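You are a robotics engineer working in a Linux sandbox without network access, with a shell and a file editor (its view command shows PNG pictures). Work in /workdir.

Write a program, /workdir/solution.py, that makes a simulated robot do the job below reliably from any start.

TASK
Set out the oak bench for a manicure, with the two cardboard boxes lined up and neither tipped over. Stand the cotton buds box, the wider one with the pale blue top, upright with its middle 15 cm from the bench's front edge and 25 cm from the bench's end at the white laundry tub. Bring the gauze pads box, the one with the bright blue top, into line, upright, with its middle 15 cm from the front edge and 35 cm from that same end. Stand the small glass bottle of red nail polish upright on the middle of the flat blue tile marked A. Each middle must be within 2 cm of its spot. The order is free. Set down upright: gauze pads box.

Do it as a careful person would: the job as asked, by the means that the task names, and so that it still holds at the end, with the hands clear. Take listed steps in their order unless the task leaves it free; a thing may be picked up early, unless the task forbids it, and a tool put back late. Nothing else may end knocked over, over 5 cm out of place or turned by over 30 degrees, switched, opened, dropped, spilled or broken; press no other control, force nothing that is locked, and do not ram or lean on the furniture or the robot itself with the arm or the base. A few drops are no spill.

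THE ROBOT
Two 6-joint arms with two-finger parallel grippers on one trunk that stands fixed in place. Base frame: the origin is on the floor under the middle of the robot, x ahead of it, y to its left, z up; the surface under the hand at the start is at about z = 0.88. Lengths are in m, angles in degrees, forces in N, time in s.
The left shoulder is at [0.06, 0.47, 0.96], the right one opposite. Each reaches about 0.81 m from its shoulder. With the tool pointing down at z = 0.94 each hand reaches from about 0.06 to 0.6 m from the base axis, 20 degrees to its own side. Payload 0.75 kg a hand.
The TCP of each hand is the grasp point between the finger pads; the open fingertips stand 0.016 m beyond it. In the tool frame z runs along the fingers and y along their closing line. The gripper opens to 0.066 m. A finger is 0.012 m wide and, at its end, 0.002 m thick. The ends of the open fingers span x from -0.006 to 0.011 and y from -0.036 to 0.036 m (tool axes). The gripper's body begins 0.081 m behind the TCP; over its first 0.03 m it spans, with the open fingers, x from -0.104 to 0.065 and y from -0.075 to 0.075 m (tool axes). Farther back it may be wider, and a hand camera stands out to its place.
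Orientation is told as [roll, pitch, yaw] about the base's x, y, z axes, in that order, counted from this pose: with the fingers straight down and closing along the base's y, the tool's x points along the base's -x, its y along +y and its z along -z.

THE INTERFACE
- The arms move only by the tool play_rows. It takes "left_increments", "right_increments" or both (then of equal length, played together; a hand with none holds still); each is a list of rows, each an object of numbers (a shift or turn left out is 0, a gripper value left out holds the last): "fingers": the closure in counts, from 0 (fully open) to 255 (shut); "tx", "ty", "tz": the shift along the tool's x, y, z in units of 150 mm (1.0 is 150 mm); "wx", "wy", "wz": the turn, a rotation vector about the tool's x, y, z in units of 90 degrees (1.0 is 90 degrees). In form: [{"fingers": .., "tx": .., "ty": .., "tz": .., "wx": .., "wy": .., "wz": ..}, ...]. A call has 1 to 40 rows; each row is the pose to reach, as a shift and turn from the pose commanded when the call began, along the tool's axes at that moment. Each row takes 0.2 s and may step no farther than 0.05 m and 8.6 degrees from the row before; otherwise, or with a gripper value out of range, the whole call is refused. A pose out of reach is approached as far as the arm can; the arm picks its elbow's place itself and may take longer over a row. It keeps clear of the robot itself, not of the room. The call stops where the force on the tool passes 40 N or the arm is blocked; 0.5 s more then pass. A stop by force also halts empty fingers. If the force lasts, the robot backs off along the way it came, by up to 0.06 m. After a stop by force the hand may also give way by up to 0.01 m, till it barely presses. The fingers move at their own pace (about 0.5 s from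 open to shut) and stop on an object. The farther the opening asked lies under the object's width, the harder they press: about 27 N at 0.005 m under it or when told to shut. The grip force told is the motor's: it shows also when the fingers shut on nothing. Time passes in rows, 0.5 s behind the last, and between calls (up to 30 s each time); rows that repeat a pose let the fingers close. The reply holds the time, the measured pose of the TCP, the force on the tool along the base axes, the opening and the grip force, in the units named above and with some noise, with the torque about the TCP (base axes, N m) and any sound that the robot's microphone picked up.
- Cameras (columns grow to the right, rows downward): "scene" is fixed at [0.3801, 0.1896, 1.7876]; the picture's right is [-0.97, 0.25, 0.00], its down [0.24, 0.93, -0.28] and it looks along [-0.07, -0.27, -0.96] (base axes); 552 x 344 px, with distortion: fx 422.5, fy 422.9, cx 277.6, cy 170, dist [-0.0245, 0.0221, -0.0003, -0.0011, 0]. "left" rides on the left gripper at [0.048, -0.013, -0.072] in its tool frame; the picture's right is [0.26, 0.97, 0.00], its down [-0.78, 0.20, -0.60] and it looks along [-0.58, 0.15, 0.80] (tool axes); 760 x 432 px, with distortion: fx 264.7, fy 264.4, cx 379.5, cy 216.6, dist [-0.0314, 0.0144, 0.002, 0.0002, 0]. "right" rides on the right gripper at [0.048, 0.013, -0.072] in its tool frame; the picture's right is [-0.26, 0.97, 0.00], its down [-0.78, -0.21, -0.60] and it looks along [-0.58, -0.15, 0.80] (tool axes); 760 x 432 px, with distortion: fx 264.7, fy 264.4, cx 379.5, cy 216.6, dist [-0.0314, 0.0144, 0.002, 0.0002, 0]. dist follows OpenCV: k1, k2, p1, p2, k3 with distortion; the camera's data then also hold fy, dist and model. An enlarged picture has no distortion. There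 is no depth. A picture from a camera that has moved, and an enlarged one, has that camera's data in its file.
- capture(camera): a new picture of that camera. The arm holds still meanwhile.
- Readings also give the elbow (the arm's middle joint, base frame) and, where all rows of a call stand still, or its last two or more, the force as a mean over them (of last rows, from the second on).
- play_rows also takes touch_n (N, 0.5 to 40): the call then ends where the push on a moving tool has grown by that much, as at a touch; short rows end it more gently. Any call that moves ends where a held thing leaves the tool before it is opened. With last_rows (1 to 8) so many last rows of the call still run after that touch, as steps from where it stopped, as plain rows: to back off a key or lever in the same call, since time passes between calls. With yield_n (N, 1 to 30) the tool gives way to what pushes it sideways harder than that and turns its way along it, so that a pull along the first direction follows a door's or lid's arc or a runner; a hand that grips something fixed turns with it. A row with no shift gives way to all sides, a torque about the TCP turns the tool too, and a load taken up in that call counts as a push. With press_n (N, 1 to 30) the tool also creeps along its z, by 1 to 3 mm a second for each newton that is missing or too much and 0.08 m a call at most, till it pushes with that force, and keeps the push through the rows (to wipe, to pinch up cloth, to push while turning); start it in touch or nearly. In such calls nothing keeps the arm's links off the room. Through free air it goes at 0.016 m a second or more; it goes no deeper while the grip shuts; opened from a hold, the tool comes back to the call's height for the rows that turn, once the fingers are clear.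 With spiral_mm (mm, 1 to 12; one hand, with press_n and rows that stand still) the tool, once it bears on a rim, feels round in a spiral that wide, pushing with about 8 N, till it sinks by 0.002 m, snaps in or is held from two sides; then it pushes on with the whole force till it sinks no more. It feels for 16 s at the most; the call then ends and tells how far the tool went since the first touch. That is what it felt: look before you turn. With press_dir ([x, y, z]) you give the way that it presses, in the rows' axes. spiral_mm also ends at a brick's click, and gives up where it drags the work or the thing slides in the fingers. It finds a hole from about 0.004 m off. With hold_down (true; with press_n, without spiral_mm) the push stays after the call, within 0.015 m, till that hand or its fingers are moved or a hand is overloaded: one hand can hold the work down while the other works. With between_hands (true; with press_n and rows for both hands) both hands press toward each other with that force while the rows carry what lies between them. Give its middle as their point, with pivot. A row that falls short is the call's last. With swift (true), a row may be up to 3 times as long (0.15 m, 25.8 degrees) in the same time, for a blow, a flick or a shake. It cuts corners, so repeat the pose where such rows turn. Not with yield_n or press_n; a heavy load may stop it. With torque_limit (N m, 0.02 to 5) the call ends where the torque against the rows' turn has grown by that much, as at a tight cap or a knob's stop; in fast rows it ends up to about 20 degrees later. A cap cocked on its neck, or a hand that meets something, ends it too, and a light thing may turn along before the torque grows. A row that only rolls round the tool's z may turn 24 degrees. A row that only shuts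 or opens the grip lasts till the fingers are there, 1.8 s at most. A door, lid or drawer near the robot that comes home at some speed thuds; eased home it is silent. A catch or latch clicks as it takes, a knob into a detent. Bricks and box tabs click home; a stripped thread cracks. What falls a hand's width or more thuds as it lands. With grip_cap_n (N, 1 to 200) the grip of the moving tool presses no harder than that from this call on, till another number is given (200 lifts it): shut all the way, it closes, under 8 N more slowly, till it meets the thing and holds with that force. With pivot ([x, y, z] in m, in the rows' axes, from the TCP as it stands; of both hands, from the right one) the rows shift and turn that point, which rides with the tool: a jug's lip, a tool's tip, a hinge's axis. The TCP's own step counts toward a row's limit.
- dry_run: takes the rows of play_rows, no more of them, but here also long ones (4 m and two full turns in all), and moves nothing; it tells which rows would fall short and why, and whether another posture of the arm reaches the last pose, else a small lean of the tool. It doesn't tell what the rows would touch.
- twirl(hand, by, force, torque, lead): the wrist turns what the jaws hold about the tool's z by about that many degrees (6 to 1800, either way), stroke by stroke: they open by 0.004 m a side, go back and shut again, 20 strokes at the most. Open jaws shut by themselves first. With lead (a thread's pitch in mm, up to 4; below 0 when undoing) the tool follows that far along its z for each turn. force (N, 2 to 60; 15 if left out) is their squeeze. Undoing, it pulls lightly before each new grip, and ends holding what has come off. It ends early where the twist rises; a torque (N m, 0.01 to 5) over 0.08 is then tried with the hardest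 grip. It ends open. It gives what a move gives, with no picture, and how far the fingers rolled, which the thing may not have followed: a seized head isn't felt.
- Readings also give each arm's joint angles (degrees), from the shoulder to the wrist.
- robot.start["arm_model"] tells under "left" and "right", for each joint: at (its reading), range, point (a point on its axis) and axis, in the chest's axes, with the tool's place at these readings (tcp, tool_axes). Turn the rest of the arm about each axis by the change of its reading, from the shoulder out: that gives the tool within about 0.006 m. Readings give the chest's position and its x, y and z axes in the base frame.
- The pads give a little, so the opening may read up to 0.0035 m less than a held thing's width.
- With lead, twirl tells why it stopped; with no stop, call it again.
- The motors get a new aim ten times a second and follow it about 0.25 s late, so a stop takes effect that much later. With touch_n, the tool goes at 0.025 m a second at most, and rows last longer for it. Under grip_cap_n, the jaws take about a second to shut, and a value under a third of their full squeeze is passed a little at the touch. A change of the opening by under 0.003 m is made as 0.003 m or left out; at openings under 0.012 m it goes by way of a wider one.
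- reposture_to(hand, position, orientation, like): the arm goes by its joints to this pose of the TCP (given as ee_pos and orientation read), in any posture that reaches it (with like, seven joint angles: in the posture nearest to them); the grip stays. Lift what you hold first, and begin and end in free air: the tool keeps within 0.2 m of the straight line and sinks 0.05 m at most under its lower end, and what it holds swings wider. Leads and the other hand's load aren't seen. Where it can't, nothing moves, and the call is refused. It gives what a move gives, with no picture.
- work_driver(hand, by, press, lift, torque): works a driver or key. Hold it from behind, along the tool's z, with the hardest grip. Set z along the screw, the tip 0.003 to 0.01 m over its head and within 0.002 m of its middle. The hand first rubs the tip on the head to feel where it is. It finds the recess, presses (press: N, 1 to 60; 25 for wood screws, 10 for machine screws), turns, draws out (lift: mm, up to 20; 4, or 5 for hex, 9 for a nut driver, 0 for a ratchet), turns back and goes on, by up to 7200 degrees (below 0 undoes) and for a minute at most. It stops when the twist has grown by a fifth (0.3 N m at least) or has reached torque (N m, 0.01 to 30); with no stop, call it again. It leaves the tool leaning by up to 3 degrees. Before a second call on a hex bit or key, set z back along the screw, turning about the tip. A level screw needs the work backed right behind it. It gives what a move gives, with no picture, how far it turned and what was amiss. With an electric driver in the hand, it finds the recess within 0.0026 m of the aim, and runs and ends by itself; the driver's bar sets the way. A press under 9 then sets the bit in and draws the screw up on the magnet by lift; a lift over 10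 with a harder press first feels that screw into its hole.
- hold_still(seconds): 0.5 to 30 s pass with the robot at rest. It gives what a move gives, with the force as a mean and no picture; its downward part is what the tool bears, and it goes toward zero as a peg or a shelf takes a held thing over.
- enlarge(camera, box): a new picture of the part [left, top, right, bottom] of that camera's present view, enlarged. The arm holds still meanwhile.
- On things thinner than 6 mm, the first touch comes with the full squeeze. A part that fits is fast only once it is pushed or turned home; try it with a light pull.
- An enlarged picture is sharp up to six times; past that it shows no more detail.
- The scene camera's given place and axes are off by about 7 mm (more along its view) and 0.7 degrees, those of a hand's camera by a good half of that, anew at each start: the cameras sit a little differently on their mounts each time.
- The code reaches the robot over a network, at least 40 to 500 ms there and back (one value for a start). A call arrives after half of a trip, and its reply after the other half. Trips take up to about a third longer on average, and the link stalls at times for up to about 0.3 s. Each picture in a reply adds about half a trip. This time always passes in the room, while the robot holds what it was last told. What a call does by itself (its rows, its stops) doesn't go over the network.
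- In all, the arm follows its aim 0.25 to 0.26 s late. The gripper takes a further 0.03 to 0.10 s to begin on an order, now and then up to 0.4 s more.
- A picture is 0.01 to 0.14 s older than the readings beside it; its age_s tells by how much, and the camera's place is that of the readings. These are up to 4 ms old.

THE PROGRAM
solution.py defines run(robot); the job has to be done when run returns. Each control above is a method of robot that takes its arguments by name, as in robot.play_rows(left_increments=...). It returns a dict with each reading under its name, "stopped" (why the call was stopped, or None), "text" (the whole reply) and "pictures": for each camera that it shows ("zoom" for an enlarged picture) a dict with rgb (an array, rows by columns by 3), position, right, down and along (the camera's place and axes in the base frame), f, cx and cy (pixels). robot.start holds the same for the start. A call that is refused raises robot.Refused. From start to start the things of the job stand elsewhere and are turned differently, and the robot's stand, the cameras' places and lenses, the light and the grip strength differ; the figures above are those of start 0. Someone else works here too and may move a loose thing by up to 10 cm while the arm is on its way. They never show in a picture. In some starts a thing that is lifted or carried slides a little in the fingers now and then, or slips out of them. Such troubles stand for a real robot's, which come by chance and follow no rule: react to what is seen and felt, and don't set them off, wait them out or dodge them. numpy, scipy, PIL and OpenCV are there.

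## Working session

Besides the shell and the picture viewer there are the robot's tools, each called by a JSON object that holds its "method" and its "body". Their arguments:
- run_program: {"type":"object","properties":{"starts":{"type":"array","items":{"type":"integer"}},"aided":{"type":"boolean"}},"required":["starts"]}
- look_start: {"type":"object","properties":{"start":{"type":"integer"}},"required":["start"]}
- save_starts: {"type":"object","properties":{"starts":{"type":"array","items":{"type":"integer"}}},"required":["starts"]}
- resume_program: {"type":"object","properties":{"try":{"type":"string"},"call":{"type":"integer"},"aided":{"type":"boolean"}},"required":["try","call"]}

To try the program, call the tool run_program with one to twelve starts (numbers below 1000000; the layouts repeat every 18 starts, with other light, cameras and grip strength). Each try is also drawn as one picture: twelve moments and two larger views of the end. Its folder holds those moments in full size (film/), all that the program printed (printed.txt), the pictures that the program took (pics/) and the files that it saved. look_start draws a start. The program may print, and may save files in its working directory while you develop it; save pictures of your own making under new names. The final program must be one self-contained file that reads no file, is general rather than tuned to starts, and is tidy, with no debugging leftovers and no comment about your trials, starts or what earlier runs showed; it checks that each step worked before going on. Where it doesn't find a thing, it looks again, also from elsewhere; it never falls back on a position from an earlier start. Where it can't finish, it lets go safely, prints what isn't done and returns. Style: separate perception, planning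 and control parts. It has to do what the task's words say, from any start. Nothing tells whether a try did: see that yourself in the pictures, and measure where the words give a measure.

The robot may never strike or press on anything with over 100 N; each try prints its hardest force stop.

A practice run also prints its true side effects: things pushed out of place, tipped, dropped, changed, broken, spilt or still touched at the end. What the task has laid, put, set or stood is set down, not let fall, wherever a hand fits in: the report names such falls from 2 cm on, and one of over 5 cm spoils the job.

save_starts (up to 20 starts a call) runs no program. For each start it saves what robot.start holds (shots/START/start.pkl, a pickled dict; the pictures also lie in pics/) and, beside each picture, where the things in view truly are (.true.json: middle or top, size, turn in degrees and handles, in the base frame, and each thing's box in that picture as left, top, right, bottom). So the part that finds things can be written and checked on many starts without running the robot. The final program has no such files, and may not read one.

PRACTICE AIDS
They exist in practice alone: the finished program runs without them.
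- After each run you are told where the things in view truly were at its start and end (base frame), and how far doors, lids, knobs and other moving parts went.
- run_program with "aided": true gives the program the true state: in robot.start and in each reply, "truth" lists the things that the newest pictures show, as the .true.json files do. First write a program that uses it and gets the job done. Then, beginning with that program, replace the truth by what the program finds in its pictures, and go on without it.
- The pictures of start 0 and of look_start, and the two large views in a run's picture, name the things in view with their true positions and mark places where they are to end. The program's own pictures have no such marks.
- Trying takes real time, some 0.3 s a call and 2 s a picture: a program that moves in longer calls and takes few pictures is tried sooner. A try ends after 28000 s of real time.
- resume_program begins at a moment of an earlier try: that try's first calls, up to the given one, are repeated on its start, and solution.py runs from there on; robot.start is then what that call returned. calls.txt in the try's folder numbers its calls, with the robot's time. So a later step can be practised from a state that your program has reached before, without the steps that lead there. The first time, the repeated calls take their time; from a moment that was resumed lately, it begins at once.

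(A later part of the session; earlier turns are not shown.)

```bash
cd /workdir && cat src/40_plan.py; cat dev/wrap.py; cat dev/build.sh
```

```text
# ---------------------------------------------------------------------------------------------
# Planning: goals, grips and ways across the bench
# ---------------------------------------------------------------------------------------------

CARRY_HEIGHT = 0.017
OVER_TILE = TILE.size[2] + 0.011
GATE = (TILE.size[0] + BOTTLE.size[0]) / 2 + 0.013
STAND_OFF = 0.09
LEAST_GAP = 0.003
RELAY_COST = 5.0
ORDER = (BOTTLE, COTTON, GAUZE)


@dataclass(frozen=True, eq=False)
class Move:
    """One pick and place. The grip is the tool's frame in the thing's own frame."""
    thing: Thing
    hand: str
    grip: Frame
    start: np.ndarray
    end: np.ndarray
    cost: float
    to_goal: bool = True


def filled(low, high, spacing):
    return lattice(*[np.linspace(a, b, int(np.ceil((b - a) / spacing)) + 1) for a, b in zip(low, high)])


def hand_points(opening):
    """Points all over the hand, in the tool frame."""
    points = [np.unique((finger[:, None] + finger).reshape(-1, 3) / 2, axis=0) for finger in both_fingers(opening)]
    return np.vstack(points + [filled(*block, 0.025) for block in HAND_BLOCKS])


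def thing_points(thing):
    """Points all round a thing's sides, in its own frame."""
    if thing is BOTTLE:
        return rings([(thing.size[0] / 2, z) for z in np.linspace(0.0, thing.size[2], 5)], 12)
    half = np.array(thing.size) * [0.5, 0.5, 0.0]
    points = filled(-half, half + UP * thing.size[2], 0.022)
    return points[np.isclose(np.abs(points[:, :2]), half[:2]).any(axis=1)]


def gap_to(points, thing, frame):
    """The least distance of points (along the last axis but one) from the block that holds a thing."""
    half = np.array(thing.size) / 2
    beyond = np.abs(frame.to_own(points) - UP * half[2]) - half
    return (np.linalg.norm(np.maximum(beyond, 0), axis=-1) + np.minimum(beyond.max(axis=-1), 0)).min(axis=-1)


def backed_off(tool, distance):
    """A tool drawn back along its fingers, and a little upward."""
    return tool.nudged(distance * (0.15 * UP - tool.axes[:, 2]))


def grips_for(thing):
    """(cost, grip) pairs: the fingers close across the thing's y and lean along its x."""
    if thing.shape == "bottle":
        holds = [(lean, 0.0, 0.062 - 0.0002 * lean) for lean in range(15, 61, 5)]
    else:
        holds = [(lean, offset, thing.size[2] - 0.022) for lean in range(0, 51, 7) for offset in span(0.033, 0.011)]
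    return [(excess(lean, 45) + excess(abs(offset), 0.014),
             Frame(np.array([offset, 0.0, height]), pitched(-lean * DEGREE) @ TOOL_DOWN))
            for lean, offset, height in holds]


def goal_of(thing, layout, bench):
    """Where a thing belongs: the bottle on the tile, a box lengthwise along the front edge."""
    if thing is BOTTLE:
        return layout[TILE].copy()
    return np.array([*standing(bench).to_base(np.array([*SPOTS[thing], 0.0]))[:2], bench[2] + np.pi / 2])


def is_set_out(thing, layout, bench, tolerance):
    if thing not in layout or thing is BOTTLE and TILE not in layout:
        return False
    error = layout[thing] - goal_of(thing, layout, bench)
    return np.linalg.norm(error[:2]) < tolerance and abs(wrap(error[2], SYMMETRY[thing.shape])) < 10 * DEGREE


class Planner:
    """Plans for one layout of the things."""

    OPEN_HAND = hand_points(FULL_OPENING)

    def __init__(self, linkages, layout, bench, clutter, failures):
        self.linkages, self.layout, self.bench, self.failures = linkages, layout, bench, failures
        self.frames = {thing: placed(thing, pose, layout) for thing, pose in layout.items()}
        self.clutter_gaps = cv2.distanceTransform((~clutter).astype(np.uint8), cv2.DIST_L2, 3) * CELL

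    def _free_room(self, places):
        """How far the bench is bare round each of some places."""
        cells = np.clip(np.round((places - GRID[0, 0]) / CELL).astype(int), 0, np.array(GRID.shape[:2]) - 1)
        return self.clutter_gaps[tuple(cells.T)]

    def _gap(self, points, ignored):
        gaps = [gap_to(points, thing, frame) for thing, frame in self.frames.items() if thing not in ignored]
        return np.min(gaps + [np.ones(points.shape[:-2])], axis=0)

    def _room_for(self, thing, pose):
        """How much room a thing would have at a pose."""
        ignored = (thing, TILE) if thing is BOTTLE else (thing,)
        return self._gap(placed(thing, pose, self.layout).to_base(thing_points(thing)), ignored)

    def destination(self, thing):
        """The goal; for a box, shifted a little away from its neighbour's so that the two never rub."""
        goal = goal_of(thing, self.layout, self.bench)
        if thing is BOTTLE:
            return goal
        away = unit(goal - goal_of(GAUZE if thing is COTTON else COTTON, self.layout, self.bench))
        choices = [goal + shift * away for shift in (0.003, 0.005, 0.007, 0.009)]
        return next((pose for pose in choices if self._room_for(thing, pose) > 0.012), choices[-1])

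    def stance_cost(self, thing, hand, grip, pose, lenient=False):
        """The cost of reaching in to hold a thing that stands at a pose."""
        frame = placed(thing, pose, self.layout)
        tool = frame @ grip
        strain = max(self.linkages[hand].strain(station, lenient)
                     for station in (tool, tool.nudged(UP * CARRY_HEIGHT), backed_off(tool, STAND_OFF)))
        if np.isinf(strain):
            return np.inf
        points = np.vstack([backed_off(tool, back).to_base(self.OPEN_HAND) for back in (0.0, 0.03, 0.06)])
        points = points[points[:, 2] < BENCH_Z + 0.11]
        gap = min(self._gap(points, (thing,)), gap_to(points, thing, frame), points[:, 2].min() - BENCH_Z - 0.012)
        return strain + excess(0.012 - gap, 0.004) if gap > (0.0 if lenient else LEAST_GAP) else np.inf

    def _yaws(self, thing, hand, pose):
        """The yaws that describe a thing at a pose equally well, and so the sides to come from."""
        if thing.shape == "box":
            return [wrap(pose[2]), wrap(pose[2] + np.pi)]
        x, y = pose[:2] - self.linkages[hand].shoulder[:2]
        return np.arctan2(y, x) + span(45 * DEGREE, 15 * DEGREE)

    def _stances(self, thing, pose, grips):
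        """For each hand and grip that works at a pose: its (cost, pose) from the best side."""
        stances = {}
        for hand, (_, grip) in itertools.product(HANDS, grips):
            poses = [np.array([*pose[:2], yaw]) for yaw in self._yaws(thing, hand, pose)]
            costs = [self.stance_cost(thing, hand, grip, choice) for choice in poses]
            if np.isfinite(min(costs)):
                stances[hand, grip] = (min(costs), poses[np.argmin(costs)])
        return stances

    def _fresh_grips(self, thing):
        """The thing's grips, with those made dearer that have already failed where it now stands."""
        failed = [move.grip for move in self.failures
                  if move.thing is thing and np.linalg.norm(move.start[:2] - self.layout[thing][:2]) < 0.015]
        return [(cost + sum(apart(grip, other)[1] < 9 * DEGREE for other in failed), grip)
                for cost, grip in grips_for(thing)]

    @staticmethod
    def _cheapest(thing, grips, picks, places):
        moves = [Move(thing, hand, grip, picks[hand, grip][1], places[hand, grip][1],
                      cost + picks[hand, grip][0] + places[hand, grip][0])
                 for hand, (cost, grip) in itertools.product(HANDS, grips)
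                 if (hand, grip) in picks and (hand, grip) in places]
        return min(moves, key=lambda move: move.cost, default=None)

    def _spare_spots(self, thing):
        """Poses on bare bench, clear of the other things, about where both hands reach."""
        places = lattice(self.bench[0] + np.arange(0.10, 0.30, 0.045), span(0.12, 0.04))
        poses = [np.array([*place, self.bench[2] + np.pi / 2])
                 for place in places[self._free_room(places) > thing.size[0] / 2]]
        return [pose for pose in poses
                if self._gap(standing(pose).to_base(thing_points(thing)), (thing,)) > 0.025]

    def next_move(self, undone):
        """The move to make next: to a goal if that is easy, else by way of a spare spot. None if stuck."""
        options, moves = {}, []
        for thing in undone:
            grips, goal = self._fresh_grips(thing), self.destination(thing)
            picks, places = self._stances(thing, self.layout[thing], grips), {}
            if self._room_for(thing, goal) > LEAST_GAP:
                places = self._stances(thing, goal, grips)
            options[thing] = (grips, picks, places)
            direct = self._cheapest(thing, grips, picks, places)
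            if direct and direct.cost < RELAY_COST:
                return direct
            moves += [direct] if direct else []
            moves += self._relays(thing, grips, picks, places) if places else []
            if moves and min(move.cost for move in moves) < 2 * RELAY_COST:
                break
        if not moves:
            moves = [move for thing, (grips, picks, _) in options.items() for move in self._relays(thing, grips, picks)]
        return min(moves, key=lambda move: move.cost, default=None)

    def _relays(self, thing, grips, picks, places=None):
        """Moves to spare spots, each with the cost of going on from there to `places`, if given."""
        moves = []
        for spot in self._spare_spots(thing):
            if np.linalg.norm(spot[:2] - self.layout[thing][:2]) < 0.03:
                continue
            stances = self._stances(thing, spot, grips)
            legs = [self._cheapest(thing, grips, picks, stances)]
            legs += [self._cheapest(thing, grips, stances, places)] if places else []
            if all(legs):
                length = sum(np.linalg.norm(leg.end[:2] - leg.start[:2]) for leg in legs)
                moves.append(replace(legs[0], cost=sum(leg.cost for leg in legs) + 3 * length + 2, to_goal=False))
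        return moves

    def redirected(self, move):
        """A move under way, with its end brought up to date or, if that has become unfit, replaced."""
        thing = move.thing
        ends = [(move.end, False)]
        if move.to_goal:
            ends = [(self.destination(thing), True)] if thing is not BOTTLE or TILE in self.layout else []
        spares = sorted(self._spare_spots(thing), key=lambda spot: np.linalg.norm(spot[:2] - move.end[:2]))
        for end, to_goal in ends + [(spot, False) for spot in [move.start, *spares]]:
            yaw = move.end[2] + wrap(end[2] - move.end[2], SYMMETRY[thing.shape])
            for pose in [np.array([*end[:2], choice]) for choice in (yaw, *self._yaws(thing, move.hand, end))]:
                if (abs(wrap(pose[2] - move.end[2])) < np.pi / 2 and self._room_for(thing, pose) > LEAST_GAP
                        and np.isfinite(self.stance_cost(thing, move.hand, move.grip, pose, lenient=True))):
                    return replace(move, end=pose, to_goal=to_goal)
        return replace(move, end=move.start, to_goal=False)

    def resting_place(self, thing, frame):
        """Where to put down a thing held at `frame` without more ado: right there, but not on the tile's edge."""
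        pose = pose_of(frame)
        if thing is BOTTLE and TILE in self.layout and frame.origin[2] > BENCH_Z + TILE.size[2] / 2:
            if gap_to(standing(pose).origin[None], TILE, self.frames[TILE]) < BOTTLE.size[0] / 2 + LEAST_GAP:
                pose[:2] = self.layout[TILE][:2]
        return pose

    def _gates(self, move, start):
        """The places by which a move may come to its end, and a fee for each.

        The bottle goes onto the tile over the middle of a side, best along the closing line:
        should it slide down on the rim, the pads then keep it from toppling.
        """
        if move.thing is not BOTTLE or not move.to_goal or np.linalg.norm(start[:2] - move.end[:2]) < GATE - 0.006:
            return move.end[None, :2], np.zeros(1)
        sides = self.layout[TILE][2] + np.arange(4) * np.pi / 2
        return move.end[:2] + GATE * np.column_stack([np.cos(sides), np.sin(sides)]), np.cos(sides - move.end[2]) ** 2

    def _carry_level(self, thing, place):
        """The height of a held thing's foot: so low that, if it slides down, it stays between the fingers."""
        distance = np.linalg.norm(place - self.layout[TILE][:2]) if thing is BOTTLE and TILE in self.layout else np.inf
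        return BENCH_Z + np.interp(distance, [GATE + 0.002, GATE + 0.025], [OVER_TILE, CARRY_HEIGHT])

    def carry_way(self, move, start):
        """The frames that the held thing passes, just over the bench and round all that stands on it."""
        thing, end = move.thing, move.end

        def yaw_at(places):
            gone, left = (np.linalg.norm(places - pose[:2], axis=-1) for pose in (start, end))
            return start[2] + wrap(end[2] - start[2]) * gone / np.maximum(gone + left, 1e-9)

        def carried(points, places):
            spun = (points[:, 0] + 1j * points[:, 1]) * np.exp(1j * yaw_at(places))[:, None]
            flat = np.stack([spun.real, spun.imag], axis=-1) + places[:, None]
            return np.dstack([flat, np.broadcast_to(BENCH_Z + points[:, 2], spun.shape)])

        low, high = np.minimum(start, end)[:2] - 0.14, np.maximum(start, end)[:2] + 0.14
        gates, fees = self._gates(move, start)
        places = np.vstack([start[:2], gates, GRID[((GRID > low) & (GRID < high)).all(axis=2)]])
        tool = move.grip.nudged(UP * CARRY_HEIGHT)
        points = np.vstack([thing_points(thing), tool.to_base(hand_points(thing.size[1]))])
        gaps = self._gap(carried(points[points[:, 2] < 0.11], places), (thing,))
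        wrists = carried(tool.to_base(UP * WRIST_Z)[None], places)[:, 0]
        stretch = np.linalg.norm(wrists - self.linkages[move.hand].shoulder, axis=1)
        tolls = (1 + excess(0.035 - gaps, 0.01) + excess(0.008 - gaps, 0.0005) + excess(stretch - 0.56, 0.005)
                 + excess(0.04 - self._free_room(places), 0.02) + excess(self.bench[0] + 0.09 - places[:, 0], 0.01))
        way = np.vstack([cheapest_way(places, tolls, fees), end[:2]])
        return [standing([*place, yaw], self._carry_level(thing, place)) for place, yaw in zip(way, yaw_at(way))]


def cheapest_way(places, tolls, fees):
    """A smooth line over places that each take a toll by the metre.

    It leads from the first place to one of those that follow it in the list and have a fee.
    """
    a, b = KDTree(places).query_pairs(2.3 * CELL, output_type="ndarray").T
    weights = np.linalg.norm(places[a] - places[b], axis=1) * (tolls[a] + tolls[b]) + 1e-9
    graph = sparse.coo_matrix((weights, (a, b)), shape=(len(places),) * 2)
    costs, toward_start = dijkstra(graph, directed=False, indices=0, return_predecessors=True)
    route = [1 + np.argmin(costs[1:1 + len(fees)] + fees)]
    while route[-1]:
        route.append(max(0, toward_start[route[-1]]))
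    way = places[route[::-1]]
    for _ in range(2):
        way[1:-1] = (way[:-2] + 2 * way[1:-1] + way[2:]) / 4
    return way


def next_leg(thing, way):
    """A way up to its next stop. The bottle stops just before and just after the tile's rim, never over it."""
    stops = (0.0, 0.014, GATE, 0.15, 0.27) if thing is BOTTLE else (0.0, 0.05, 0.16, 0.27)
    steps = [apart(a, b)[0] for a, b in zip(way, way[1:])]
    left = np.append(np.cumsum(steps[::-1])[::-1], 0.0)
    stop = max((stop for stop in stops if stop < left[0] - 0.007), default=0.0)
    last = np.argmax(left <= stop + 1e-6)
    return [*way[1:last], between(way[last - 1], way[last], (left[last - 1] - stop) / steps[last - 1])]


# ---- dev logging ----
import pickle as _pk, time as _tm, traceback as _tb
_LOG=[]; _TXT=[]
def _say(*a): _TXT.append(' '.join(str(x) for x in a))
_SH={COTTON:'c',GAUZE:'g',TILE:'t',BOTTLE:'b',(BENCH,0):'F',(BENCH,1):'E'}
class _Spy:
    def __init__(s,r): s._r=r; s.start=r.start; s.Refused=r.Refused; _LOG.append(('start',{},r.start)); s.n=0
    def __getattr__(s,n):
        def f(**k):
            s.n+=1
            r=getattr(s._r,n)(**k); _LOG.append((n,k,r))
            if n in('play_rows','reposture_to','hold_still'):
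                h=k.get('hand') or ('left' if 'left_increments' in k else 'right')
                _say(f"  #{s.n} {n[:4]} {h[0]} n{len(k.get(h+'_increments',[]))} t{r['t']} p{r[h+'_ee_pos']} o{r[h+'_orientation']} F{r[h+'_force']} w{r[h+'_grip_width']} g{r[h+'_grasp_force']}",r['stopped'] or '',{a:b for a,b in r.items() if not a.startswith(('left_','right_','chest','left joints','right joints')) and a not in('t','text','stopped','pictures','truth')} or '')
            return r
        return f
def _wrap(cls,name,post=None,pre=None):
    old=getattr(cls,name)
    def new(self,*a,**k):
        if pre: pre(self,*a,**k)
        r=old(self,*a,**k)
        if post: post(self,r,*a,**k)
        return r
    setattr(cls,name,new)
def _mm(v): return np.round(np.array(v)*1e3,1).tolist()
def _fol(self,r,tools,*a,**k): _say('     err',_mm(self.tool.origin-tools[-1].origin),np.round(rotvec_of(self.tool.axes@tools[-1].axes.T)/DEGREE,1).tolist())
_wrap(Arm,'follow',_fol)
def _tk(self,r,view,*a,**k):
    _LOG.append(('state',{},dict(mean=self.mean.copy(),cov=self.cov.copy(),known=[_SH[x] for x in self.known],seen=[_SH[x] for x in r],source=view.source,mounts={h:(m.origin,m.axes) for h,m in self.mounts.items()},clear=view.picture.clear>.5,clutter=self.clutter.copy())))
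    e=self.mean[self.at[view.source]]
    _say(f"  look{sum(x[0]=='state' for x in _LOG)-1} {view.source} {''.join(sorted(_SH[x] for x in r))} e{_mm(e[:3])}{np.round(e[3:]/DEGREE,1).tolist()}",*[f"{_SH.get(b,'B')}({p[0]:.3f},{p[1]:.3f},{p[2]/DEGREE:.0f})" for b,p in [(BENCH,self.pose(BENCH)),*self.layout().items()]])
_wrap(Survey,'take_in',_tk)
_wrap(Planner,'next_move',lambda s,m,*a,**k:_say('PLAN',m and f"{m.thing.name} {m.hand} lean{np.degrees(np.arccos(-m.grip.axes[2,2])):.0f} grip{_mm(m.grip.origin)} {np.round(m.start,3)}->{np.round(m.end,3)} cost{m.cost:.1f} {m.to_goal}"))
for _n in ('close_in','grasp','carry','set_down','clear_hands','survey_bench'): _wrap(Job,_n,pre=(lambda n:lambda *a,**k:_say(n.upper()))(_n))
_giv=grip_in_view
def grip_in_view(p,c,t,g):
    r=_giv(p,c,t,g); _say('  HOLD',r and f"{_mm(r.origin-g.origin)} {np.round(rotvec_of(r.axes@g.axes.T)/DEGREE,1).tolist()}"); return r
_print=print
def print(*a): _say('PRINT',*a); _print(*a)
_run=run
def run(robot):
    t=_tm.process_time()
    try: _run(_Spy(robot))
    except Exception: _say(_tb.format_exc()); _print(_tb.format_exc()[-300:])
    finally:
        _say('cpu',_tm.process_time()-t)
        open('trace.txt','w').write('\n'.join(_TXT)+'\n'); _pk.dump(_LOG,open('log.pkl','wb'))
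#!/bin/bash
cd /workdir
if [ "$1" = final ]; then cat src/*.py > solution.py; else cat src/*.py dev/wrap.py > solution.py; fi
python -c "import runpy; runpy.run_path('solution.py')"
```

```bash
cd /workdir && ls runs | tail -15 && cat runs/016_85/trace.txt | cut -c1-220 | head -120
```

```text
012_start74
012_start75
012_start76
016_start77
016_start78
016_start79
016_start80
016_start81
016_start82
016_start83
016_start84
016_start85
016_start86
016_start87
016_start88cat: runs/016_85/trace.txt: No such file or directory
```

```bash
cd /workdir/dev && cat slips.py && python slips.py | cut -c1-200 | head -80
```

```text
import glob,re,sys
for f in sorted(glob.glob('/workdir/runs/0*/trace.txt')):
    run=f.split('/')[-2]
    if len(sys.argv)>1 and run[:3]<sys.argv[1]: continue
    L=open(f).read().split('\n'); plan=None; last=None; hold=None; n=0; out=[]
    for l in L:
        if l.startswith('PLAN'): plan=l.split('grip')[0][5:]; n+=1
        if l.startswith('  #'): last=l
        if l.startswith('  HOLD'): hold=l.strip()
        if l.startswith('PRINT Setback') and ('fingers' in l or 'left the tool' in l):
            m=re.search(r'w([\d.]+) g([\d.]+)',last)
            out.append(f"   {plan[:32]:32s} w{m[1]} g{m[2]} {hold} {'LEFT' if 'left the tool' in l else ''}")
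    print(run,n-1,'moves'); 
    for o in out: print(o)
007_start0 0 moves
008_start0 3 moves
008_start1 9 moves
008_start6 4 moves
009_start11 5 moves
009_start16 4 moves
009_start2 3 moves
009_start3 4 moves
009_start4 4 moves
009_start8 5 moves
010_start11 5 moves
   nail polish bottle right lean30  w0.0179 g9.3 HOLD [-2.0, 0.5, 30.7] [0.6, 0.5, 0.1] 
   cotton buds box left lean21      w0.039 g7.6 HOLD [0.8, -0.3, 21.1] [-0.2, 0.3, 1.0] 
010_start2 4 moves
   cotton buds box right lean28     w0.0392 g7.9 HOLD [0.4, 0.1, 11.1] [-0.7, 2.0, 0.2] 
   gauze pads box right lean28      w0.0389 g9.0 HOLD [1.2, 0.1, 9.2] [0.1, 7.0, -0.3] 
010_start43 4 moves
   gauze pads box left lean35       w0.0389 g8.3 HOLD [-1.9, -0.2, 16.5] [0.3, 0.4, 0.3] 
010_start45 3 moves
010_start46 3 moves
010_start48 3 moves
010_start49 5 moves
   cotton buds box right lean28     w0.0389 g9.3 HOLD [1.6, 0.1, 7.0] [-0.2, 5.0, 0.3] 
010_start50 4 moves
   nail polish bottle right lean40  w0.0178 g8.3 HOLD [-0.2, -0.0, 20.2] [-0.4, 0.1, 0.0] 
010_start51 3 moves
010_start8 4 moves
011_start52 6 moves
   nail polish bottle left lean50   w0.0156 g7.8 HOLD [-1.5, 0.0, 20.4] [-0.0, 2.5, 0.0] 
   nail polish bottle left lean50   w0.0131 g0.1 HOLD None 
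   cotton buds box left lean21      w0.0388 g9.3 HOLD [2.1, 0.0, 20.1] [-0.0, -0.2, -0.0] 
   cotton buds box right lean35     w0.0388 g8.3 HOLD [-2.7, 0.0, 18.2] [0.0, 1.3, 0.0] 
011_start53 3 moves
011_start54 4 moves
   gauze pads box left lean42       w0.0391 g7.8 HOLD [-1.7, 0.0, 18.0] [-0.0, 0.9, 0.0] 
011_start55 4 moves
011_start56 3 moves
011_start57 4 moves
011_start58 3 moves
011_start59 4 moves
011_start60 5 moves
011_start61 4 moves
   cotton buds box right lean42     w0.0389 g8.3 HOLD [-2.1, 0.0, 21.8] [0.0, 0.9, 0.0] 
011_start62 5 moves
   cotton buds box right lean49     w0.0391 g9.5 HOLD [-0.7, -0.0, -7.1] [-0.0, 0.2, -0.0] 
011_start65 5 moves
012_start52 6 moves
   cotton buds box right lean21     w0.0388 g9.4 HOLD [-0.3, 0.0, 19.0] [-0.0, 1.6, -0.0] 
   gauze pads box left lean21       w0.0388 g8.3 HOLD [1.7, 0.0, 20.7] [-0.0, -0.1, 0.0] 
012_start66 3 moves
012_start67 3 moves
012_start68 3 moves
012_start69 3 moves
012_start70 3 moves
012_start71 3 moves
012_start72 3 moves
012_start73 3 moves
012_start74 3 moves
012_start75 3 moves
012_start76 4 moves
   gauze pads box left lean42       w0.0389 g9.0 HOLD [-1.0, 0.0, 12.5] [0.0, 0.5, -0.0] 
016_start77 3 moves
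016_start78 5 moves
   cotton buds box right lean35     w0.0392 g9.6 HOLD None 
   cotton buds box right lean14     w0.0389 g7.9 HOLD [0.6, 0.0, 13.1] [-0.0, 0.3, -0.0] 
016_start79 7 moves
   cotton buds box right lean35     w0.039 g8.6 HOLD [-0.6, -0.0, 15.2] [0.0, 0.1, -0.0] 
   cotton buds box right lean35     w0.0388 g10.2 HOLD [-4.7, 0.0, 17.9] [-0.0, 0.4, 0.0] 
   cotton buds box right lean14     w0.039 g7.8 HOLD [-4.3, 0.0, 23.8] [-0.0, 1.1, -0.0] 
   cotton buds box right lean0      w0.039 g10.6 HOLD [-4.3, 0.0, 21.2] [-0.0, 0.0, -0.0] 
016_start80 4 moves
016_start81 3 moves
016_start82 3 moves
016_start83 5 moves
016_start84 3 moves
   cotton buds box right lean42     w0.039 g9.1 HOLD None 
016_start85 8 moves
   nail polish bottle right lean40  w0.0 g3.3 HOLD [-0.6, -0.0, -0.2] [0.0, 0.2, -0.0] LEFT
   nail polish bottle right lean40  w0.0168 g9.4 HOLD None 
   cotton buds box right lean35     w0.0389 g8.6 HOLD [-3.2, 0.0, 17.1] [-0.0, 2.2, 0.0] 
```

```bash
cd /workdir && cat runs/016_start85/trace.txt | cut -c1-200 | head -130
```

```text
  look0 scene EFbct e[1.6, -0.3, 14.3][-0.3, 0.2, 0.0] B(0.216,-0.464,0) c(0.424,0.029,91) b(0.519,-0.169,-27) t(0.566,-0.038,26)
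  look1 left cgt e[0.6, 0.1, 3.0][-2.4, 1.9, -1.5] B(0.214,-0.463,0) c(0.421,0.028,91) g(0.360,0.171,90) b(0.516,-0.169,-27) t(0.563,-0.038,27)
  look2 right Ebct e[1.7, -0.7, 0.5][-0.9, -0.5, -0.3] B(0.212,-0.462,0) c(0.419,0.029,91) g(0.358,0.172,90) b(0.514,-0.169,-24) t(0.561,-0.036,27)
CLEAR_HANDS
SURVEY_BENCH
  #1 repo l n0 t2.2 p[0.3371, 0.1096, 1.0418] o[0.8, 0.6, -0.1] F[-3.9, 5.3, -1.2] w0.066 g0.0  
  #2 play l n17 t6.2 p[0.2982, 0.4996, 1.1204] o[-0.1, 0.1, -0.1] F[1.2, -0.3, -9.5] w0.066 g0.2  
     err [-1.8, -0.4, 0.4] [-0.1, 0.1, -0.1]
  #3 repo r n0 t7.0 p[0.3207, -0.1506, 1.0448] o[-0.7, 0.5, 0.1] F[-0.1, -0.6, 4.7] w0.066 g0.1  
  #4 play r n13 t10.2 p[0.2794, -0.4192, 1.1194] o[0.0, 0.4, 0.3] F[10.6, 3.8, 6.2] w0.066 g0.1  
     err [-0.6, 0.8, -0.6] [-0.0, 0.4, 0.3]
  look3 scene Ebcgt e[1.1, -0.5, 15.7][-0.2, 0.4, 0.0] B(0.211,-0.464,0) c(0.419,0.029,91) g(0.358,0.171,91) b(0.514,-0.170,-24) t(0.562,-0.038,27)
PLAN nail polish bottle right lean40 grip[0.0, 0.0, 54.0] [ 0.514 -0.17   0.584]->[ 0.562 -0.038  0.711] cost1.6 True
CLOSE_IN
  #6 play r n14 t14.1 p[0.465, -0.2013, 1.0156] o[1.2, -40.4, 32.8] F[1.2, 0.4, 7.1] w0.066 g0.1  
     err [0.9, -0.2, 0.2] [0.0, -0.3, -0.2]
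  look4 right bct e[2.7, -1.7, -0.1][0.4, -0.6, -0.6] B(0.211,-0.463,0) c(0.418,0.030,90) g(0.357,0.172,91) b(0.513,-0.170,-32) t(0.561,-0.036,26)
  #8 play r n6 t16.4 p[0.4817, -0.1884, 0.9858] o[-0.2, -39.4, 34.1] F[-11.2, -9.0, -3.3] w0.066 g0.1  
     err [0.6, -0.6, 1.3] [-0.1, -0.1, -0.1]
  look5 right bt e[2.9, -1.0, -0.4][0.4, -0.9, -0.5] B(0.210,-0.463,0) c(0.418,0.030,90) g(0.357,0.173,91) b(0.513,-0.170,-30) t(0.561,-0.036,26)
  #10 play r n8 t18.9 p[0.5088, -0.1691, 0.9327] o[0.3, -39.1, 33.7] F[-11.1, -8.3, 1.2] w0.066 g0.1  
     err [-1.3, 0.2, -1.7] [0.1, 0.0, -0.0]
  look6 right b e[2.6, -0.9, 0.4][0.5, -0.8, -0.5] B(0.210,-0.463,0) c(0.418,0.030,90) g(0.357,0.173,91) b(0.513,-0.170,-29) t(0.561,-0.036,26)
GRASP
  #12 play r n2 t22.6 p[0.5091, -0.1665, 0.9335] o[0.4, -39.1, 34.2] F[-12.3, -7.0, -0.3] w0.0178 g10.2  
CARRY
  #13 play r n5 t24.4 p[0.5121, -0.1694, 0.949] o[0.6, -38.9, 34.3] F[-1.2, 0.3, -9.6] w0.0178 g10.1  
     err [1.2, -0.2, -1.5] [0.0, 0.3, 0.2]
  HOLD [-0.6, -0.0, -0.3] [-0.0, 0.1, 0.0]
  look7 right t e[2.1, -1.3, -0.0][0.3, -1.2, -0.4] B(0.211,-0.463,0) c(0.418,0.030,90) g(0.357,0.173,91) t(0.562,-0.036,27)
  look8 scene Ecgt e[1.5, -0.7, 19.4][-0.2, 0.5, 0.1] B(0.210,-0.464,0) c(0.418,0.030,90) g(0.357,0.173,91) t(0.561,-0.037,26)
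  #16 play r n5 t26.9 p[0.5277, -0.1551, 0.9489] o[1.7, -38.8, 34.1] F[-14.9, -8.9, -2.5] w0.0178 g10.1  
     err [-1.0, 0.7, -1.7] [0.5, 0.3, -0.3]
  HOLD [-0.6, -0.0, -0.2] [0.0, 0.2, -0.0]
  look9 right t e[1.5, -2.1, 0.0][0.3, -1.6, -0.3] B(0.210,-0.464,0) c(0.418,0.030,90) g(0.357,0.173,91) t(0.562,-0.036,27)
  look10 scene Ecgt e[1.8, -0.5, 20.6][-0.2, 0.5, 0.1] B(0.210,-0.464,0) c(0.418,0.030,90) g(0.357,0.173,91) t(0.561,-0.037,26)
  #19 play r n10 t30.3 p[0.5819, -0.0997, 0.9526] o[1.5, -37.9, 37.7] F[-3.5, -2.1, -1.6] w0.0 g3.3 stopped in row 7 (right hand): the held thing left the tool; the commanded pose is now the measured 
PRINT Setback: the right arm stopped short (stopped in row 7 (right hand): the held thing left the tool; the commanded pose is now the measured one).
CLEAR_HANDS
SET_DOWN
  #20 repo r n0 t31.2 p[0.5815, -0.1002, 0.9477] o[1.5, -37.4, 37.7] F[-0.8, -0.4, 3.7] w0.0 g3.3  
  #21 play r n5 t32.8 p[0.5809, -0.101, 0.9425] o[1.4, -38.1, 37.5] F[1.3, 0.0, 6.8] w0.0 g3.2  
     err [-0.6, -1.1, 0.9] [-0.2, 0.2, -0.3]
  #22 play r n2 t34.6 p[0.581, -0.1009, 0.943] o[1.4, -38.1, 37.6] F[-0.8, -0.7, -1.3] w0.066 g0.1  
  #23 play r n10 t37.2 p[0.5376, -0.137, 1.0278] o[1.6, -38.0, 37.2] F[17.6, 12.1, 0.9] w0.066 g0.2  
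     err [-0.8, -0.5, 0.5] [0.1, 0.2, -0.3]
SURVEY_BENCH
  #24 play r n17 t41.2 p[0.2786, -0.4196, 1.1195] o[0.2, 0.1, -0.2] F[9.1, 4.4, 5.2] w0.066 g0.0  
     err [-1.4, 0.4, -0.5] [0.2, 0.1, -0.2]
  look11 scene Ecgt e[2.0, -0.1, 21.5][-0.2, 0.5, 0.1] B(0.210,-0.465,0) c(0.418,0.031,90) g(0.357,0.173,91) t(0.561,-0.037,26)
  look12 scene Fbcgt e[3.6, 0.5, 21.5][-0.2, 0.6, 0.0] B(0.211,-0.466,0) c(0.419,0.030,90) g(0.357,0.173,90) b(0.558,-0.129,-12) t(0.562,-0.037,26)
PLAN nail polish bottle right lean40 grip[0.0, 0.0, 54.0] [ 0.558 -0.129  0.6  ]->[ 0.562 -0.037  0.712] cost1.4 True
CLOSE_IN
  #27 play r n16 t45.6 p[0.5084, -0.1593, 1.0167] o[1.2, -38.2, 33.6] F[2.8, 0.9, 6.5] w0.066 g0.2  
     err [-0.8, -0.2, 0.3] [0.0, 0.4, -0.4]
  look13 right bt e[2.1, -2.9, 0.2][0.4, -1.4, -0.2] B(0.211,-0.466,0) c(0.419,0.030,90) g(0.357,0.173,90) b(0.557,-0.129,-16) t(0.562,-0.036,27)
  #29 play r n6 t47.8 p[0.5272, -0.1452, 0.9856] o[0.4, -38.8, 34.4] F[-12.8, -10.4, -3.1] w0.066 g0.0  
     err [1.0, 0.8, 1.5] [0.0, -0.2, 0.1]
  look14 right bt e[2.3, -2.5, 0.5][0.5, -1.4, -0.2] B(0.211,-0.466,0) c(0.419,0.030,90) g(0.357,0.173,90) b(0.557,-0.129,-14) t(0.562,-0.037,27)
  #31 play r n8 t50.4 p[0.5537, -0.1254, 0.9324] o[0.5, -38.5, 34.8] F[-14.9, -9.6, 0.1] w0.066 g0.1  
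     err [-1.4, 1.2, -1.1] [-0.1, 0.1, 0.5]
  look15 right bt e[2.8, -1.3, 1.1][0.0, -1.3, -0.0] B(0.211,-0.466,0) c(0.418,0.030,90) g(0.357,0.173,90) b(0.557,-0.129,-15) t(0.562,-0.037,27)
  #33 play r n2 t51.6 p[0.5541, -0.1281, 0.9294] o[1.4, -38.4, 33.4] F[16.4, 13.3, -1.9] w0.066 g0.0  
     err [-0.3, -0.1, -3.5] [0.0, 0.6, -0.2]
GRASP
  #34 play r n2 t55.0 p[0.5541, -0.1293, 0.9295] o[1.0, -38.6, 33.5] F[11.5, 9.8, 0.4] w0.0178 g8.9  
CARRY
  #35 play r n5 t56.8 p[0.5545, -0.13, 0.9432] o[1.3, -38.1, 33.0] F[0.3, 0.1, -9.0] w0.0178 g8.1  
     err [0.9, -1.4, -3.3] [-0.1, 0.5, -0.3]
  HOLD [-0.4, -0.0, 0.4] [0.0, 0.3, 0.0]
  look16 right t e[2.4, -1.6, 1.2][0.1, -1.5, -0.0] B(0.211,-0.466,0) c(0.419,0.030,90) g(0.357,0.173,90) t(0.562,-0.037,27)
  look17 scene Ecgt e[3.2, 0.5, 22.3][-0.2, 0.6, -0.0] B(0.211,-0.466,0) c(0.417,0.030,90) g(0.356,0.173,91) t(0.561,-0.037,26)
  #38 play r n8 t59.8 p[0.5821, -0.086, 0.9513] o[1.3, -37.8, 36.3] F[-19.6, -15.6, -4.2] w0.0178 g8.7  
     err [1.1, -1.4, -3.5] [-0.0, 0.4, -0.1]
  HOLD [0.3, -0.0, 3.4] [0.0, -0.5, 0.0]
  look18 right t e[2.0, -1.0, 1.3][0.3, -1.3, -0.2] B(0.210,-0.466,0) c(0.417,0.030,90) g(0.356,0.173,91) t(0.561,-0.037,27)
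  look19 scene Ecgt e[3.1, 0.6, 22.2][-0.3, 0.6, -0.0] B(0.210,-0.466,0) c(0.417,0.030,90) g(0.356,0.173,91) t(0.561,-0.038,27)
  #41 play r n7 t63.2 p[0.5652, -0.0504, 0.9585] o[0.9, -39.2, 39.1] F[-17.4, -16.6, -2.6] w0.0168 g9.4  
     err [0.5, -0.4, 0.8] [0.2, -0.1, -0.2]
  HOLD None
  look20 right t e[1.9, -1.0, 1.2][0.3, -1.2, -0.2] B(0.210,-0.466,0) c(0.417,0.030,90) g(0.356,0.173,91) t(0.553,-0.021,24)
PRINT Setback: the nail polish bottle no longer shows where the fingers took it.
CLEAR_HANDS
SET_DOWN
  #43 play r n8 t65.8 p[0.5522, -0.0216, 0.9584] o[0.7, -39.5, 39.3] F[-17.1, -18.4, -2.2] w0.0165 g9.9  
     err [2.1, -1.4, 3.6] [0.2, -0.3, 0.1]
  HOLD None
  look21 right  e[1.8, -0.9, 1.2][0.3, -1.1, -0.2] B(0.210,-0.466,0) c(0.417,0.030,90) g(0.356,0.173,91) t(0.553,-0.021,24)
  #45 play r n7 t68.4 p[0.553, -0.0203, 0.9493] o[0.0, -40.3, 40.1] F[10.0, 7.1, 9.2] w0.0158 g7.4  
     err [2.8, -0.1, 5.5] [0.3, -1.2, 0.4]
  #46 play r n6 t70.2 p[0.5515, -0.021, 0.9466] o[0.6, -39.8, 39.3] F[1.5, -0.1, 8.7] w0.0149 g10.5  
     err [1.3, -0.8, 5.8] [0.4, -0.6, 0.0]
  #47 play r n2 t72.2 p[0.5515, -0.0208, 0.9466] o[0.6, -39.8, 39.3] F[-1.1, -0.4, 0.0] w0.066 g0.0  
  #48 play r n10 t74.8 p[0.507, -0.0557, 1.0285] o[1.1, -39.8, 39.1] F[17.6, 16.0, 1.3] w0.066 g0.1  
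     err [-0.5, 2.3, -0.7] [0.3, 0.2, 0.1]
SURVEY_BENCH
  #49 play r n19 t79.2 p[0.2807, -0.4206, 1.1191] o[0.1, -0.4, 0.3] F[9.5, 4.6, 7.0] w0.066 g0.1  
     err [0.7, -0.6, -0.9] [0.1, -0.4, 0.3]
  look22 scene Ecgt e[3.1, 0.8, 22.5][-0.3, 0.6, -0.0] B(0.210,-0.466,0) c(0.417,0.030,90) g(0.356,0.173,91) b(0.553,-0.021,40) t(0.538,0.012,6)
  look23 scene Fbcgt e[3.2, 1.9, 21.3][-0.3, 0.6, -0.0] B(0.211,-0.467,0) c(0.419,0.029,90) g(0.357,0.172,90) b(0.550,-0.028,52) t(0.538,0.012,7)
PLAN nail polish bottle right lean45 grip[0.0, 0.0, 53.0] [ 0.55  -0.028  0.734]->[0.538 0.012 0.789] cost1.6 True
CLOSE_IN
  #52 play r n19 t84.2 p[0.5006, -0.0673, 1.0102] o[1.0, -44.0, 41.7] F[1.4, 1.1, 7.0] w0.066 g0.2  
     err [-0.8, 1.7, 1.2] [0.1, 0.1, 0.2]
  look24 right bt e[2.2, -1.1, -0.3][0.6, -1.0, -0.6] B(0.211,-0.467,0) c(0.418,0.029,90) g(0.357,0.172,90) b(0.550,-0.028,45) t(0.538,0.012,7)
  #54 play r n6 t86.3 p[0.5188, -0.0515, 0.9816] o[-0.1, -44.2, 42.7] F[-12.9, -13.0, -0.7] w0.066 g0.0  
     err [-0.1, 1.1, 1.2] [0.0, -0.5, -0.0]
  look25 right bt e[1.8, -0.7, 0.6][0.5, -1.1, -0.6] B(0.211,-0.467,0) c(0.418,0.029,90) g(0.357,0.172,90) b(0.550,-0.028,48) t(0.538,0.012,7)
  #56 play r n8 t88.9 p[0.5478, -0.0271, 0.9328] o[0.1, -43.8, 42.9] F[-16.5, -13.4, -0.5] w0.066 g0.0  
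     err [-0.6, 0.0, 0.4] [-0.3, -0.2, 0.3]
  look26 right bt e[1.8, -0.1, 1.4][0.0, -1.2, -0.8] B(0.210,-0.467,0) c(0.418,0.029,90) g(0.357,0.172,90) b(0.550,-0.028,51) t(0.538,0.012,7)
GRASP
  #58 play r n2 t92.6 p[0.5482, -0.0267, 0.9331] o[0.2, -43.9, 43.0] F[-13.1, -11.1, 0.7] w0.0175 g8.0  
CARRY
  #59 play r n5 t94.3 p[0.5477, -0.027, 0.9535] o[0.3, -43.2, 43.0] F[-1.6, 0.2, -10.1] w0.0175 g7.8  
     err [-1.2, 0.4, -4.6] [-0.4, 0.6, 0.1]
  HOLD [-0.4, 0.0, -0.1] [0.0, -0.1, -0.0]
  look27 right t e[1.8, -0.1, 1.6][0.1, -1.2, -0.8] B(0.210,-0.467,0) c(0.418,0.029,90) g(0.357,0.172,90) t(0.538,0.012,7)
  #61 play r n5 t96.4 p[0.5389, -0.001, 0.9549] o[0.1, -43.4, 45.1] F[-16.7, -18.1, -2.9] w0.0175 g8.2  
     err [-0.6, 0.3, -2.9] [-0.5, 0.4, -0.2]
  HOLD [-0.3, 0.0, -0.2] [-0.0, -0.2, 0.0]
  look28 right  e[1.8, -0.1, 1.5][0.1, -1.1, -0.8] B(0.210,-0.467,0) c(0.418,0.029,90) g(0.357,0.172,90) t(0.538,0.012,7)
  #63 play r n5 t98.6 p[0.5361, 0.0122, 0.957] o[0.0, -44.1, 46.4] F[-10.6, -12.0, -0.3] w0.0175 g7.8  
     err [-0.6, -0.3, -0.8] [-0.2, 0.0, 0.1]
  HOLD [0.0, 0.0, -0.6] [-0.0, -0.2, 0.0]
  look29 right t e[1.4, 0.3, 1.2][0.2, -1.0, -0.8] B(0.210,-0.467,0) c(0.418,0.029,90) g(0.357,0.172,90) t(0.538,0.012,7)
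SET_DOWN
  #65 play r n5 t100.6 p[0.5369, 0.0132, 0.956] o[0.0, -44.5, 46.4] F[-4.1, -5.2, 2.1] w0.0175 g7.6  
     err [-0.5, 0.9, 1.3] [0.3, -0.2, 0.0]
  HOLD [0.1, 0.0, -0.6] [-0.0, -0.0, 0.0]
```

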